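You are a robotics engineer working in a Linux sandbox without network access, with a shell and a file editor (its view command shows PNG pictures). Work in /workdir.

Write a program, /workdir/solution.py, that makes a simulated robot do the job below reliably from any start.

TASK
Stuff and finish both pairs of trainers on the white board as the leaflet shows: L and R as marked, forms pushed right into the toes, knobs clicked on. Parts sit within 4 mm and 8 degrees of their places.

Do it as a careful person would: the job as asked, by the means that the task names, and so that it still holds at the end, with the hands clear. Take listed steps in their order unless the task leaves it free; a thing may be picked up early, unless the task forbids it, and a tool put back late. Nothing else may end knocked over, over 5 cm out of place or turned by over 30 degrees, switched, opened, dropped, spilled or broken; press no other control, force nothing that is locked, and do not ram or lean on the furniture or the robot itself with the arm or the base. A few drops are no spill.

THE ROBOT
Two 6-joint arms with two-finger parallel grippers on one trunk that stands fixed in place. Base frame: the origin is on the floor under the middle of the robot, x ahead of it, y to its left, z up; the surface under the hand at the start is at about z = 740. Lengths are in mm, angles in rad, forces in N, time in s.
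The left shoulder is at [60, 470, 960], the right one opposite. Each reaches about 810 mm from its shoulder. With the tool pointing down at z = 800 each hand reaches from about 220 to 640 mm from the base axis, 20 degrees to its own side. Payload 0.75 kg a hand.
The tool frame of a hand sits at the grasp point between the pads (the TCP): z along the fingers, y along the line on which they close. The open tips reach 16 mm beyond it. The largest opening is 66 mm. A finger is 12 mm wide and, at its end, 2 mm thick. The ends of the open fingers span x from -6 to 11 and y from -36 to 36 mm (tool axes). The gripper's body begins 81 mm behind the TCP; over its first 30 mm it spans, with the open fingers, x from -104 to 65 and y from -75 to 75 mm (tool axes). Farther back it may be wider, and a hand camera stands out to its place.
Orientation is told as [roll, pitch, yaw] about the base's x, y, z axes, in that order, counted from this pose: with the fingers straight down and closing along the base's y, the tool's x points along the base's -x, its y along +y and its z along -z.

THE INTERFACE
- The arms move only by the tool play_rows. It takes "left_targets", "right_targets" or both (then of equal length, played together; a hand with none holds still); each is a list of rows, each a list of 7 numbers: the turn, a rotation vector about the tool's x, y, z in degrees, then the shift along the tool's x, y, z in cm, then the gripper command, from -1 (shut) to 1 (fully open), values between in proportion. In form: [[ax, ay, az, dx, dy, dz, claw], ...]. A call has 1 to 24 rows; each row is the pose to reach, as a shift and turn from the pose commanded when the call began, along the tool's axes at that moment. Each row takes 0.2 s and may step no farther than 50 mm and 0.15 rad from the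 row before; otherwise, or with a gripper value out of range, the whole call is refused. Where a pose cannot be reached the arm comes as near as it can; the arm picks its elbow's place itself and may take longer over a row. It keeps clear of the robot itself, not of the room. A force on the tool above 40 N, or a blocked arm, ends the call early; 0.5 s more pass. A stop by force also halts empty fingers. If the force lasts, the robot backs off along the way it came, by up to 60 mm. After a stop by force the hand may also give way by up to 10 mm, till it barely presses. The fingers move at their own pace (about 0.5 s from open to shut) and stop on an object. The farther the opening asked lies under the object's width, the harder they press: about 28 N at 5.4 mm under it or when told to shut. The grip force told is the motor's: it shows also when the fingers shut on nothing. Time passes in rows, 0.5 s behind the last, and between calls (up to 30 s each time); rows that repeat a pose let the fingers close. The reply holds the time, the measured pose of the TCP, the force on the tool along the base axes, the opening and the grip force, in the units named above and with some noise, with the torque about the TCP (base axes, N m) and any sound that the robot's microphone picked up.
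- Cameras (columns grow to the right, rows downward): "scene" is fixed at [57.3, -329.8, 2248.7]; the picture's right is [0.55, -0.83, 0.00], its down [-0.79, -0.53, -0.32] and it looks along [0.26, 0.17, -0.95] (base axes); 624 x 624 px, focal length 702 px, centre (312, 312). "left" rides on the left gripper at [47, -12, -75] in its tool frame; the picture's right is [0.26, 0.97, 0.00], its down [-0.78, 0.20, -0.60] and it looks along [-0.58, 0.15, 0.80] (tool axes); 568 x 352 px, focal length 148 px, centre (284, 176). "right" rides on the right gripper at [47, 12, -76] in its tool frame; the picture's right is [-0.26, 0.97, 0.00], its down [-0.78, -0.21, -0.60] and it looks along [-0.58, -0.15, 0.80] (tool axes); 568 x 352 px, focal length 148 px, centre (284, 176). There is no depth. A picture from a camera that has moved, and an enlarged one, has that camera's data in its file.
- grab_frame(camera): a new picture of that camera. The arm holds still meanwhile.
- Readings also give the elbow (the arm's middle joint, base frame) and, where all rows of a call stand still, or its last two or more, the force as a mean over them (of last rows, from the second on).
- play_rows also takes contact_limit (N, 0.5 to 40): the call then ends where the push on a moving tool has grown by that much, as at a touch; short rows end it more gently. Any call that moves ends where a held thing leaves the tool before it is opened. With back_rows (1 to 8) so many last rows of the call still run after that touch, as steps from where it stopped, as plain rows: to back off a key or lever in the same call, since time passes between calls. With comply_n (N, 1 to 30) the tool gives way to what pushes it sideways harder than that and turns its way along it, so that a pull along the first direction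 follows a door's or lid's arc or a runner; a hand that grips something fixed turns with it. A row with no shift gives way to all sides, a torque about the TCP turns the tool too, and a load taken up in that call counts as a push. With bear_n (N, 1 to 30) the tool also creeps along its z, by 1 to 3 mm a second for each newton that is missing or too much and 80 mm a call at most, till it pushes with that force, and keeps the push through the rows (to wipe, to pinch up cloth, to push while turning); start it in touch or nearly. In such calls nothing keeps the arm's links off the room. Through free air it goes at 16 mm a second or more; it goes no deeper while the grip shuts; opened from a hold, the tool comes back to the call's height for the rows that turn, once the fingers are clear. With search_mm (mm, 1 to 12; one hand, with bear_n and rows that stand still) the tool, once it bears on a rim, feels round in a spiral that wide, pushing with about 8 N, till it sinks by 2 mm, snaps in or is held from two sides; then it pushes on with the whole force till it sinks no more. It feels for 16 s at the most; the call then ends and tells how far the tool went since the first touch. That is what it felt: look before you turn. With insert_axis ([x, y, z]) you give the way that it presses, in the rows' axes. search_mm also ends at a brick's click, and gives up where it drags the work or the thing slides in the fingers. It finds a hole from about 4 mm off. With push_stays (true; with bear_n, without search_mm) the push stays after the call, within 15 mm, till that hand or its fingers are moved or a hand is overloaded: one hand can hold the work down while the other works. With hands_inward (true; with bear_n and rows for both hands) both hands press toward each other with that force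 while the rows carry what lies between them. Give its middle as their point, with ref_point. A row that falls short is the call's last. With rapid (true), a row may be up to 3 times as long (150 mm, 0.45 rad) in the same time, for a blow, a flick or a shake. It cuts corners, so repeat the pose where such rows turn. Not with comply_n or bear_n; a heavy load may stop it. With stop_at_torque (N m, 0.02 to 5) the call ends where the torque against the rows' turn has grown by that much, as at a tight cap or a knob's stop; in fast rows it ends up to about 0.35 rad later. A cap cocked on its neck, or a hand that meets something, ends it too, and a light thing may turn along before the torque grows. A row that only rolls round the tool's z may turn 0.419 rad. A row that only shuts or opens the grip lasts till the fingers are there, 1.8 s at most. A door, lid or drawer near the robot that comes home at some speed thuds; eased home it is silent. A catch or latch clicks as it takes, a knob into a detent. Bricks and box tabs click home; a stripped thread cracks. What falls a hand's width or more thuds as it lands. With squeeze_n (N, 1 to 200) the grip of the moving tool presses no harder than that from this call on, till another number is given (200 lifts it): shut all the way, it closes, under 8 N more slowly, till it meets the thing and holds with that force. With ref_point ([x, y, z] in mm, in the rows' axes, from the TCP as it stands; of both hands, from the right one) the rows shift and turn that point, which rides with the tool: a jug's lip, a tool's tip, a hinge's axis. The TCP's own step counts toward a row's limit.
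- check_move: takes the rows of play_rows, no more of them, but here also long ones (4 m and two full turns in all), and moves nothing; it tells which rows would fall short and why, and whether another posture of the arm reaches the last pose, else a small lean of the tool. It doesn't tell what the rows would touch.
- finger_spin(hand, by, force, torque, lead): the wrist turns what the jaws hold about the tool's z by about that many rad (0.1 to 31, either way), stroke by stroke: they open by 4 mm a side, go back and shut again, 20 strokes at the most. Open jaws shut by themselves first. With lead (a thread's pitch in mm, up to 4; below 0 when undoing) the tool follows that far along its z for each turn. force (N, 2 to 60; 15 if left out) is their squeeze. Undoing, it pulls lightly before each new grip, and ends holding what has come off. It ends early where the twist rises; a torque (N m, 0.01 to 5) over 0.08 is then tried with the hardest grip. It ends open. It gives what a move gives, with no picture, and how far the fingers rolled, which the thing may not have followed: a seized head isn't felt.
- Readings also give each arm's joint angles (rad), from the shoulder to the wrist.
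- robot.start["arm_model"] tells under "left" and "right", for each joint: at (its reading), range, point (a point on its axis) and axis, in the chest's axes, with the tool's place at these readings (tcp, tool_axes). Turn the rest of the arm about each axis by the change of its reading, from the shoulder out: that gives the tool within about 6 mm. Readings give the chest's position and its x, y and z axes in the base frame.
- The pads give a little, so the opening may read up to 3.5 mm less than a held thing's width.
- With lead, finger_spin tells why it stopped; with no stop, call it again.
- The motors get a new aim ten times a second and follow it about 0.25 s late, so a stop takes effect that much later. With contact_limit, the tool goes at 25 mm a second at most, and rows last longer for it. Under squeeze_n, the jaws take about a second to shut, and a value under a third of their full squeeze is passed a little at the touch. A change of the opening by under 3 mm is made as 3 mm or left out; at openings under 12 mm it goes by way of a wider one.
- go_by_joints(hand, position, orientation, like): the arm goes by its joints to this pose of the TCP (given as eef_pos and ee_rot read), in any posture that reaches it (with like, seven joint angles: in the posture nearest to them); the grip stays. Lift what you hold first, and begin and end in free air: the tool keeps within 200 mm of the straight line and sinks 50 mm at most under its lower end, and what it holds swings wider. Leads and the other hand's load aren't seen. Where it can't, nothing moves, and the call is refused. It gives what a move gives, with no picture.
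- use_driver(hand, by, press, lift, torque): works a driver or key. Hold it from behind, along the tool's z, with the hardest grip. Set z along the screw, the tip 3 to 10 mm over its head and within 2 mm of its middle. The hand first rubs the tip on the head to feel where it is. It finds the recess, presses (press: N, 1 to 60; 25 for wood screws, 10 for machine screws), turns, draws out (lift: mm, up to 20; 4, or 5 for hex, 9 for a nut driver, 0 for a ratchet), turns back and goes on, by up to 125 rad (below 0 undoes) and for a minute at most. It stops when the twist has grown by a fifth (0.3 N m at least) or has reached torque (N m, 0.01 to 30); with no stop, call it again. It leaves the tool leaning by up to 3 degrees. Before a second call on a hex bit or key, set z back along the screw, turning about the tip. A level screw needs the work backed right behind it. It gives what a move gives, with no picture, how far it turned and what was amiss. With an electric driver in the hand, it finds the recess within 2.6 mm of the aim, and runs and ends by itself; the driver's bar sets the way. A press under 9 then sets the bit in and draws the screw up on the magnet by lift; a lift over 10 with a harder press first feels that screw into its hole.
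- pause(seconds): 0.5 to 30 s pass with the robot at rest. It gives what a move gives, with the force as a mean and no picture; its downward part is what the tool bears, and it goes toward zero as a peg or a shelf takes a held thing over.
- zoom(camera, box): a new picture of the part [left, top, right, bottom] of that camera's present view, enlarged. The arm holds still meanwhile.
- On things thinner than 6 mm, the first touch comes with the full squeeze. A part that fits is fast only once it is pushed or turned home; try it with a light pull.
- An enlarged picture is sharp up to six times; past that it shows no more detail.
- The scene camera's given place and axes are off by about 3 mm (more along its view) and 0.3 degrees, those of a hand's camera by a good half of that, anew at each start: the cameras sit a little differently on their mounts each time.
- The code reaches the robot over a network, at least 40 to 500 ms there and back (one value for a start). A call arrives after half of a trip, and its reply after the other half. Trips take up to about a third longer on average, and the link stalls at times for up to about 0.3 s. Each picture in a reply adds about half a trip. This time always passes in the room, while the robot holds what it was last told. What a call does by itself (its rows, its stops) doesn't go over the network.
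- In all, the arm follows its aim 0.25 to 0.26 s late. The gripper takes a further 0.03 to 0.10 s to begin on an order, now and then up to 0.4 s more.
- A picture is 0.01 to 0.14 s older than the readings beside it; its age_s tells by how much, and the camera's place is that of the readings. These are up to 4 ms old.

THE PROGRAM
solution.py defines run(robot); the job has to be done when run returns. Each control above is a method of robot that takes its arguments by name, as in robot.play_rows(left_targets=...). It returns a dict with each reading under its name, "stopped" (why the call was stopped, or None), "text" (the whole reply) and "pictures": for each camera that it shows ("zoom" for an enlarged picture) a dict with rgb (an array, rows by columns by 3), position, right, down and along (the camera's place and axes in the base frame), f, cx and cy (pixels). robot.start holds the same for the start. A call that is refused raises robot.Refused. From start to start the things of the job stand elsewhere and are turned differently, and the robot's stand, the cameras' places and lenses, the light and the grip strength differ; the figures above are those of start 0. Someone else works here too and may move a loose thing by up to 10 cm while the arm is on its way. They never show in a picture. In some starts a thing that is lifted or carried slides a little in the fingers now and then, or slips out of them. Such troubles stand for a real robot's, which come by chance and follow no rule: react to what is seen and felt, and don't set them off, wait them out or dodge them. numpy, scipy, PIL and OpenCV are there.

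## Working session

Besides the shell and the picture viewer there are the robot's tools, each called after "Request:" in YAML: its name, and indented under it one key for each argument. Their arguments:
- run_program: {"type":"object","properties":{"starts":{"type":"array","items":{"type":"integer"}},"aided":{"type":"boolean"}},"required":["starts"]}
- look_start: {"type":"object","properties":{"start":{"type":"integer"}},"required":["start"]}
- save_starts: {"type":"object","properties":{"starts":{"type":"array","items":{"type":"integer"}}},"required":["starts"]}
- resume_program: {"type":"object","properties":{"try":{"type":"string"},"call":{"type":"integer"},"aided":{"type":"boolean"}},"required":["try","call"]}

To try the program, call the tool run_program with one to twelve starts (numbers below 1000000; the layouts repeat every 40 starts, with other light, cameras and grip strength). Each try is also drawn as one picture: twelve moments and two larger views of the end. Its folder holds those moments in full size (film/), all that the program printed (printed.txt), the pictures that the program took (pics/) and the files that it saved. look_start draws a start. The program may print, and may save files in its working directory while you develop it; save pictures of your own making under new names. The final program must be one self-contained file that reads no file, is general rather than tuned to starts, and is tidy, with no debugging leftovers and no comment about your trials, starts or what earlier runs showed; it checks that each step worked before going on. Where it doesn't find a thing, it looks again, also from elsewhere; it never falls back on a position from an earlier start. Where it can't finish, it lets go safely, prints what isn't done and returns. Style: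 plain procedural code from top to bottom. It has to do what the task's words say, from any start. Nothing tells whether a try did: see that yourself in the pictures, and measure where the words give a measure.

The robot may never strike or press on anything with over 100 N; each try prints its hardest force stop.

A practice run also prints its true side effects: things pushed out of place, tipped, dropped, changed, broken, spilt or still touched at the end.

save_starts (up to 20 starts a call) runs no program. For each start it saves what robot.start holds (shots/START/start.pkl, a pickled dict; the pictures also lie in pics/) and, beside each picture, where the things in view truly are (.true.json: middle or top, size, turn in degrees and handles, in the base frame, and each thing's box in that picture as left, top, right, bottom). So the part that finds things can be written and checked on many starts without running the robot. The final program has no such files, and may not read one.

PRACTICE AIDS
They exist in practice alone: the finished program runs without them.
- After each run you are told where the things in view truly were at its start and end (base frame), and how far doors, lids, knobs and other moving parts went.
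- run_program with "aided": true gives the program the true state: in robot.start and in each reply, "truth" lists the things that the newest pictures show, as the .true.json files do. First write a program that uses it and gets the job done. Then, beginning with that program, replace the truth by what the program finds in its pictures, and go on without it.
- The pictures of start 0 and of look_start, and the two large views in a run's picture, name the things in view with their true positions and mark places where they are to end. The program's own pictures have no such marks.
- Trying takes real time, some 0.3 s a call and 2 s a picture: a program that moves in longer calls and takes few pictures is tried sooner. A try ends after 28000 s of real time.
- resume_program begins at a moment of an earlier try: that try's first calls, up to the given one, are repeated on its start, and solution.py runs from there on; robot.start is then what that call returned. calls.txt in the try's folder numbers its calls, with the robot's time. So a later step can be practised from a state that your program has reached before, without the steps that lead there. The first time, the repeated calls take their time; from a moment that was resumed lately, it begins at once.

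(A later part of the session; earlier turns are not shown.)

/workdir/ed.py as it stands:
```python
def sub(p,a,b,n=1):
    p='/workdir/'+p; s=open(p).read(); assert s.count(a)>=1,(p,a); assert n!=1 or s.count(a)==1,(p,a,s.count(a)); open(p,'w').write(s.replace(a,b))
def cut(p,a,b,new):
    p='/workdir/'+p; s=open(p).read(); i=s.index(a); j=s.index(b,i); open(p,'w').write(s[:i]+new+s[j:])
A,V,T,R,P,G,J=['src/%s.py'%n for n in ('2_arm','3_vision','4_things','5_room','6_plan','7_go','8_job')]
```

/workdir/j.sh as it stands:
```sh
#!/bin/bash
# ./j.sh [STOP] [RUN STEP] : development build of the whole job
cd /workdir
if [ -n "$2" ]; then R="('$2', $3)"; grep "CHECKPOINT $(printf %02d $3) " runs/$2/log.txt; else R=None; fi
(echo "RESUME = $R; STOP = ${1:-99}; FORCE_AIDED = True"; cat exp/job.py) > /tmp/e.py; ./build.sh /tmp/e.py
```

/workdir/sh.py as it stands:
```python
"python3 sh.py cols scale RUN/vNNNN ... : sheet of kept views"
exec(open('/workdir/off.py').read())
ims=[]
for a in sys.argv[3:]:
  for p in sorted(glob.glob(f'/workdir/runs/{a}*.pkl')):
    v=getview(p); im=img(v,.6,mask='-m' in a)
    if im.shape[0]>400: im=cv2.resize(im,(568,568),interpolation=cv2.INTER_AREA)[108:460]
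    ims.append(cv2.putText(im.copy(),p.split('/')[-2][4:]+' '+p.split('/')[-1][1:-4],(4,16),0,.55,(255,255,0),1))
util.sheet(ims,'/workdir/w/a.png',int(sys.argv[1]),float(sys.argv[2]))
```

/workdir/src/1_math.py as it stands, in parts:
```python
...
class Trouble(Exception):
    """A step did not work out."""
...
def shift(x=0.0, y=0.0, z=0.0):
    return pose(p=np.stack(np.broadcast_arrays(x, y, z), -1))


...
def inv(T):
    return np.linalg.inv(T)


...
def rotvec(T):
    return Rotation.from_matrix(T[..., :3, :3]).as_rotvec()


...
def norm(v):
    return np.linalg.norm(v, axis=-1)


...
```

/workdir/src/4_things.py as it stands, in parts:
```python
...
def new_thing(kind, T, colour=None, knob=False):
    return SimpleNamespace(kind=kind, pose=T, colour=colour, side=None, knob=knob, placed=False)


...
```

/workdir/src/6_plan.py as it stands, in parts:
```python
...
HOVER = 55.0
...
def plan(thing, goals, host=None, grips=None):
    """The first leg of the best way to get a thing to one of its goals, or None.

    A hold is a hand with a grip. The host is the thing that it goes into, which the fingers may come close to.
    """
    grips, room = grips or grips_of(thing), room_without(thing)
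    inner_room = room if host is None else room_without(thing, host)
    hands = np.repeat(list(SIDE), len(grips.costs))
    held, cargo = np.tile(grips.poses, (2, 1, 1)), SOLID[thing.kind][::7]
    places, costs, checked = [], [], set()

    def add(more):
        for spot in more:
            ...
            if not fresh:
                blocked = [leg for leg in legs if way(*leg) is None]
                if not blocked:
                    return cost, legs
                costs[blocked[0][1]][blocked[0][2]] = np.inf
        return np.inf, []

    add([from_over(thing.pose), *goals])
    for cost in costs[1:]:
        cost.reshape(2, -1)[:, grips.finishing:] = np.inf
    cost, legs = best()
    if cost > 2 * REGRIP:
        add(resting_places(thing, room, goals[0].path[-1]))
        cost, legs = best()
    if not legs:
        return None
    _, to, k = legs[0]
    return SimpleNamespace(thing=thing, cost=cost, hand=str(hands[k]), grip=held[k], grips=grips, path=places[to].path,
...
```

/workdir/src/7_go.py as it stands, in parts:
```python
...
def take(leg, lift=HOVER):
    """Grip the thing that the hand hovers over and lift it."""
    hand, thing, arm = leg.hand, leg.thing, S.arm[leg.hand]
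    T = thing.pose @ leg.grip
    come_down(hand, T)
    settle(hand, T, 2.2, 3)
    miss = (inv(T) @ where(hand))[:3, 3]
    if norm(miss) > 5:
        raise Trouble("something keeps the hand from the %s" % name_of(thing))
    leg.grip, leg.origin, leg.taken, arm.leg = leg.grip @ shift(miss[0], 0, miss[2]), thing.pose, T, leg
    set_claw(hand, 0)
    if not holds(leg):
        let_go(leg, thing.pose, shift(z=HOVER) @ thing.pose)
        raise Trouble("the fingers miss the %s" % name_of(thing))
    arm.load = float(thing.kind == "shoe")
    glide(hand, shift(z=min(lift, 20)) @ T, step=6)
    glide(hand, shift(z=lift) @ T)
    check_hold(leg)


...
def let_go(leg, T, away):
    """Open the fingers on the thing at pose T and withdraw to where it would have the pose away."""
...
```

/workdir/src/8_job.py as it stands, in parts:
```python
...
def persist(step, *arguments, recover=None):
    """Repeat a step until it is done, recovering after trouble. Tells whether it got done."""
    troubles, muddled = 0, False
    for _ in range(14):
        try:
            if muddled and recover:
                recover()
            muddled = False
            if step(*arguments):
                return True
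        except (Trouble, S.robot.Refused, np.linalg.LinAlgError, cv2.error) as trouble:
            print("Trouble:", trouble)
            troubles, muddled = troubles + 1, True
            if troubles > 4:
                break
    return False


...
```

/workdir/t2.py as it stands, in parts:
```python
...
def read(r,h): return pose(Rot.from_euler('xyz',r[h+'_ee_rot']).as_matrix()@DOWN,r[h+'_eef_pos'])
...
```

```bash
cd /workdir; python3 sh.py 2 1 078_start213/v0307 078_start213/v0330 078_start213/v0349 078_start213/v0370; grep -n "^LOW\|^HIGH\|LOW, HIGH =" src/1_math.py; grep "cal " runs/078_start213/log.txt; sed -n 129,135p runs/078_start213/log.txt | cut -c1-200; grep -h "held width 5[2-5]" runs/078_start2*/log.txt | cut -c1-170 | head -60 | awk '{$1="";$2="";$3=""; print}' | sort -k 6 | head -70
```

```text
121:LOW = np.array([-3.0, -1.75, 0.32, -2.9, 0.12, -2.97])
122:HIGH = np.array([3.0, 1.228, 3.0, 2.9, 2.12, 2.97])
[18] cal left 7 [0.4 0.2 0.4 0.4 0.3 0.1 0.4]
[35] cal right 7 [0.2 0.1 0.4 0.1 0.1 0.2 0.2]
[368]  leg form cost 6.2 left 6 to (-185.0 300.0 0.0 @60.0) REGRIP
[370]   sight form True 47/64 (-176.8 277.5 -0.0 @-1.9) moved [ 2.3 -0.8] truth-me [-0.4  0.7  0. ] yaw 0.1 tilt 0/0
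[378]   held width 54.5 q [ 0.18  0.17  2.28 -0.04  0.7   1.24] truth-me [-0.5  0.   0.5] yaw 0.3 tilt 0/0
[382]   let go dp [ 0.4 -0.   0.7] dr [-0.1 -0.1 -0.2] 54.5
[384]  leg form cost 3.0 left 0 to (-12.2 52.0 81.0 @-1.4) 
[386]   sight form True 28/39 (-183.5 298.4 -0.0 @60.9) moved [ 1.5 -1.6] truth-me [0.2 0.8 0. ] yaw 0.3 tilt 0/0
[395]   held width 54.8 q [0.62 0.69 1.11 0.02 1.42 0.6 ] truth-me [ 0.8  0.3 -0.9] yaw 0.6 tilt 45/45
   54.8 q [0.86 0.33 2.01 0. 0.78 1.89] truth-me [ 0. 0.8 -0.1] yaw 0.1 tilt 0/0
   54.8 q [0.5 0.38 1.63 0.01 1.22 0.45] truth-me [-0. -0.3 0.1] yaw -0.8 tilt 45/44
   54.5 q [0.68 0.56 1.33 0.02 1.34 0.67] truth-me [0.4 0.4 0.1] yaw -0.1 tilt 45/44
   54.7 q [0.73 0.64 1.19 0.02 1.41 0.74] truth-me [-0.2 -0.7 -0.4] yaw 0.9 tilt 45/44
   54.8 q [0.62 0.69 1.11 0.02 1.42 0.6 ] truth-me [ 0.8 0.3 -0.9] yaw 0.6 tilt 45/45
   53.3 q [0.65 0.5 1.43 0.03 1.27 0.69] truth-me [-5.3 -0.2 3.9] yaw -0.1 tilt 51/44
   54.8 q [0.82 0.83 0.86 0.03 1.54 0.81] truth-me [ 0.8 -0. -0.3] yaw 0.3 tilt 45/45
   54.5 q [0.83 0.55 1.36 0.04 1.3 0.85] truth-me [ 0.4 0.2 -1.1] yaw -0.0 tilt 45/45
   54.6 q [0.8 0.75 1.01 0.04 1.45 0.86] truth-me [ 0.5 -0.1 -0.7] yaw 1.8 tilt 45/45
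   54.6 q [0.88 0.9 0.72 0.04 1.49 0.86] truth-me [0.2 0.1 1.4] yaw -1.2 tilt 46/45
   54.6 q [0.95 0.84 0.83 0.04 1.53 0.97] truth-me [ 0. 0.1 -0.3] yaw -1.4 tilt 45/45
   54.5 q [0.94 0.86 0.78 0.04 1.56 0.9 ] truth-me [ 1.1 0.1 -0.2] yaw 0.0 tilt 45/44
   54.5 q [0.82 0.54 1.37 0.05 1.28 0.78] truth-me [ 0.5 -0.2 0.5] yaw 0.5 tilt 45/45
   54.6 q [0.73 0.58 1.28 0.05 1.29 0.66] truth-me [ 0.3 0.2 -0.2] yaw 0.6 tilt 45/44
   54.0 q [0.53 0.58 1.3 0.05 1.32 0.61] truth-me [-1. 0.5 0.8] yaw 2.2 tilt 47/45
   54.5 q [0.87 0.62 1.23 0.05 1.34 0.9 ] truth-me [ 0.9 -0.1 -1.4] yaw 0.6 tilt 45/44
   54.6 q [0.6 0.86 0.78 0.05 1.49 0.56] truth-me [0. 0.1 0.9] yaw 0.4 tilt 45/45
   54.3 q [0.66 0.81 0.88 0.06 1.26 0.6 ] truth-me [-2. -0.6 1.7] yaw -7.0 tilt 45/45
   54.7 q [0.69 0.82 0.87 0.06 1.51 0.79] truth-me [ 0.6 0.1 -0.4] yaw -0.9 tilt 45/45
   54.6 q [0.66 0.55 1.35 0.09 1.32 0.74] truth-me [0.2 0.3 0.4] yaw -0.3 tilt 45/44
   54.6 q [0.8 0.81 0.87 0.09 1.53 0.87] truth-me [ 0.4 -0.1 -0. ] yaw -2.2 tilt 45/44
   54.7 q [0.56 0.45 1.53 0.11 1.25 0.52] truth-me [1.9 0. 0. ] yaw 0.8 tilt 45/45
   54.3 q [0.51 0.82 0.85 0.11 1.54 0.45] truth-me [-0.5 -1.1 -0.2] yaw 0.8 tilt 45/45
   54.5 q [0.68 0.38 1.62 0.12 1.21 0.61] truth-me [ 0.2 -0.3 -0.7] yaw 0.2 tilt 45/44
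   54.5 q [0.72 0.65 1.17 0.12 1.4 0.68] truth-me [ 1.3 0.9 -0.7] yaw -0.1 tilt 45/45
   54.1 q [0.73 0.64 1.19 0.13 1.35 0.74] truth-me [-1.5 -0. 2.2] yaw -0.2 tilt 47/45
   54.6 q [0.83 0.6 1.25 0.14 1.35 0.76] truth-me [-0.5 -0.7 -0.6] yaw 0.3 tilt 45/44
   54.6 q [0.49 0.81 0.87 0.22 1.49 0.5 ] truth-me [-0. -0.1 -0.1] yaw 7.3 tilt 45/45
   54.0 q [ 0.86 0.91 0.68 0.07 1.6 -2.3 ] truth-me [-0.7 0.2 1.8] yaw 0.9 tilt 46/44
   54.1 q [ 0.89 0.9 0.72 -0.07 1.54 0.94] truth-me [-1.4 -0.9 2.4] yaw -0.1 tilt 45/45
   54.9 q [ 0.28 0.88 0.77 -0.13 1.52 -1.3 ] truth-me [ 2.9 -2.6 -0.1] yaw -2.2 tilt 45/45
   54.7 q [ 0.96 0.87 0.78 -0.1 1.31 0.95] truth-me [-0.3 0.8 1.2] yaw -6.3 tilt 46/45
   54.6 q [ 0.7 0.83 0.84 -0.14 1.36 0.7 ] truth-me [ 0.9 -0.8 0.1] yaw -1.8 tilt 46/45
   54.7 q [ 0.76 0.82 0.87 -0.04 1.42 0.75] truth-me [ 1.3 -0.2 0.2] yaw 0.6 tilt 45/44
   54.8 q [ 0.83 0.82 0.87 -0.07 1.27 0.88] truth-me [0.9 0.6 1.1] yaw -6.5 tilt 45/45
   54.6 q [ 0.9 0.81 0.88 -0.04 1.39 0.86] truth-me [-0.6 -0.1 1.3] yaw 1.0 tilt 45/45
   54.7 q [ 0.84 0.8 0.9 -0. 1.47 0.82] truth-me [ 1. -0.2 -0.5] yaw 0.2 tilt 45/45
   54.9 q [ 0.14 0.81 0.91 -0.02 1.45 -1.37] truth-me [-0.3 -0.3 -1. ] yaw -0.8 tilt 45/45
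   54.6 q [ 0.69 0.8 0.91 -0.09 1.3 0.72] truth-me [-0.6 0.1 0.2] yaw 0.5 tilt 45/45
   54.5 q [ 0.43 0.76 1.01 -0.12 1.43 -1.07] truth-me [ 2.3 1.5 -0.3] yaw 1.1 tilt 45/45
   54.3 q [ 0.8 0.73 1.03 0.03 1.44 -2.41] truth-me [1.5 0. 0.2] yaw -0.9 tilt 45/44
   54.2 q [ 0.49 0.73 1.03 0.04 1.45 -2.65] truth-me [ 1.1 -0.4 -0. ] yaw -0.5 tilt 45/45
   54.7 q [ 0.34 0.67 1.17 -0.1 1.32 -1.18] truth-me [1.4 0.3 0.1] yaw 1.2 tilt 45/45
   54.6 q [ 0.37 0.57 1.35 -0.11 1.25 -1.17] truth-me [-1.5 0.2 0.3] yaw 0.2 tilt 45/45
   54.6 q [ 0.37 0.56 1.36 -0.12 1.24 -1.15] truth-me [-1.9 0. -0.5] yaw 1.7 tilt 45/44
   54.5 q [ 0.71 0.53 1.38 -0.01 1.26 0.7 ] truth-me [ 0.4 0. -0.6] yaw -0.8 tilt 45/44
   54.6 q [ 0.24 0.53 1.4 -0.03 1.25 -1.33] truth-me [-0.6 1. -1.1] yaw 0.4 tilt 45/45
   54.0 q [ 0.45 0.51 1.41 -0. 1.3 0.43] truth-me [-0.5 0.2 0.8] yaw 0.2 tilt 47/45
   54.5 q [ 0.72 0.37 1.66 0.04 1.18 -2.42] truth-me [ 1.6 0.2 -0.7] yaw -0.6 tilt 45/44
   54.8 q [ 0.91 0.24 2.17 -0.02 0.74 -1.75] truth-me [ 0.1 0.3 -0.1] yaw -0.7 tilt 0/0
   54.5 q [ 0.18 0.17 2.28 -0.04 0.7 1.24] truth-me [-0.5 0. 0.5] yaw 0.3 tilt 0/0
   54.7 q [ 0.2 0.16 2.29 -0.07 0.65 1.25] truth-me [ 1.3 -0.8 0.9] yaw -0.2 tilt 0/0
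```

View /workdir/w/a.png

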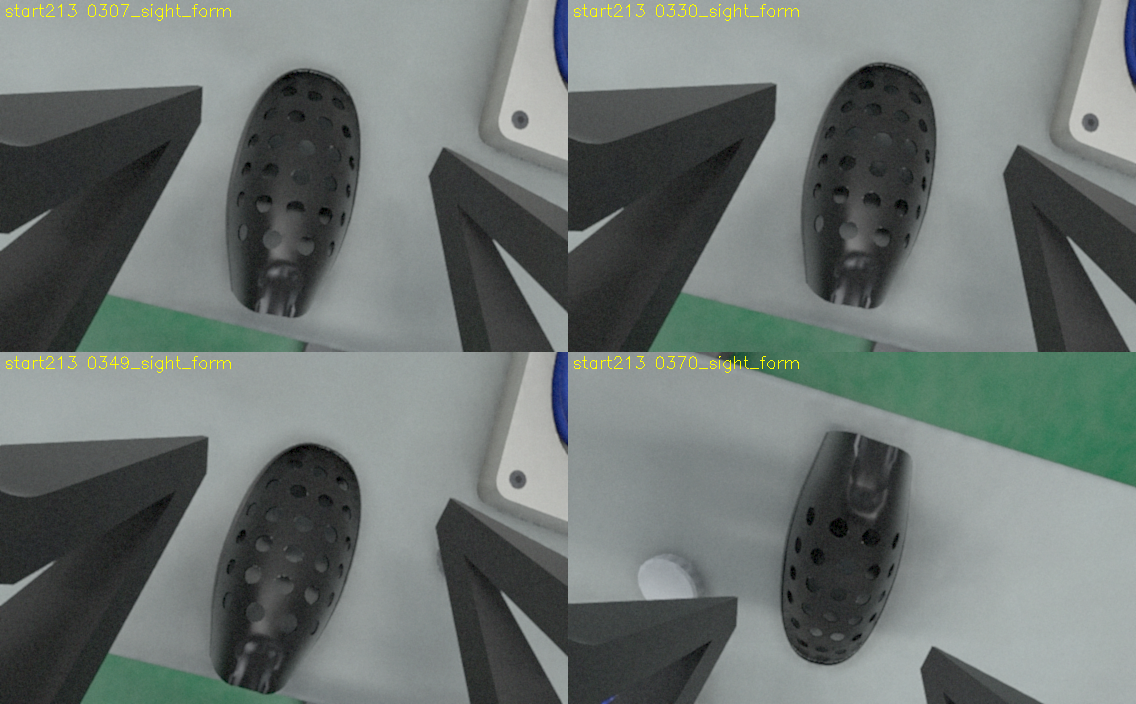

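```bash
cd /workdir; python3 - <<'E'
exec(open('/workdir/ed.py').read())
sub(T,"knob=knob, placed=False)","knob=knob, placed=False, misses=[])")
sub(G,"""        let_go(leg, thing.pose, shift(z=HOVER) @ thing.pose)
        raise Trouble("the fingers miss""","""        let_go(leg, thing.pose, shift(z=HOVER) @ thing.pose)
        thing.misses.append((hand, T))
        raise Trouble("the fingers miss""")
sub(P,"""    for cost in costs[1:]:
        cost.reshape""","""    for hand, T in thing.misses:
        costs[0] += 3 * ((hands == hand) & (norm(rotvec(inv(T) @ thing.pose @ held)) < 0.3))
    for cost in costs[1:]:
        cost.reshape""")
sub(P,"""    A hold is a hand with a grip. The host is the thing that it goes into, which the fingers may come close to.
""","""    A hold is a hand with a grip; one that has missed the thing costs more.
    The host is the thing that it goes into, which the fingers may come close to.
""")
sub(J,"for _ in range(14):","for _ in range(18):")
sub(J,"if troubles > 4:","if troubles > 6:")
E
grep -n "def rotvec" -A4 src/1_math.py; sed -n 120,140p exp/job.py; ./j.sh
```

```text
73:def rotvec(T):
74-    return Rotation.from_matrix(T[..., :3, :3]).as_rotvec()
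75-
76-
77-def nudge(d, centre=np.zeros(3)):
        if i == 0: persist(find_board)
        ok = persist(*steps[i][1:], recover=survey)
        if AIDED and steps[i][1].__name__ in ('put_form', 'click_knob'):
            keep(look('scene', box_corners(bay_pose(steps[i][2]), (-120, -60, 0), (120, 60, 90))), 'after'); log('  AFTER', in_shoe(shoe_of(steps[i][2])))
        if not ok:
            print('FAILED at', i, steps[i][0]); break
    persist(clear_hands)
    keep(look('scene', box_corners(S.board, (-150, -220, 0), (150, 220, 90))), 'end')
    if AIDED:
        for t in known('shoe'): log('END', name_of(t), in_shoe(t))
        for t in S.robot.truth:
            if t['name'].split()[-1] in ('knob', 'ring', 'card'): log('END', t['name'], rel(shift(*OFF) @ true_pose(t)), t['tilt'])

def state(hand, shoe):
    F = np.round(S.robot.last.get(hand + '_ft_force', 0))
    peek(hand, 'tip'); t1 = S.robot.truth
    s = shift(*OFF) @ true_pose(nearest_truth('shoe', shoe.pose[:3, 3] + [0, 0, 47]))
    tg = [t for t in t1 if 'tongue' in t['name'] and norm(np.array(t['centre']) - apply(s, [2, 0, 65])) < 40]
    return 'F %s tip %s true %s tongue %s %s' % (F, np.round((inv(shoe.pose) @ where(hand) @ TIP)[:3, 3], 1), np.round((inv(s) @ where(hand) @ TIP)[:3, 3], 1), [x for k, x in tg[0].items() if k in TONGUE_KEYS] if tg else '?', in_shoe(shoe))
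TONGUE_KEYS = ('now',)
2339 solution.py
```

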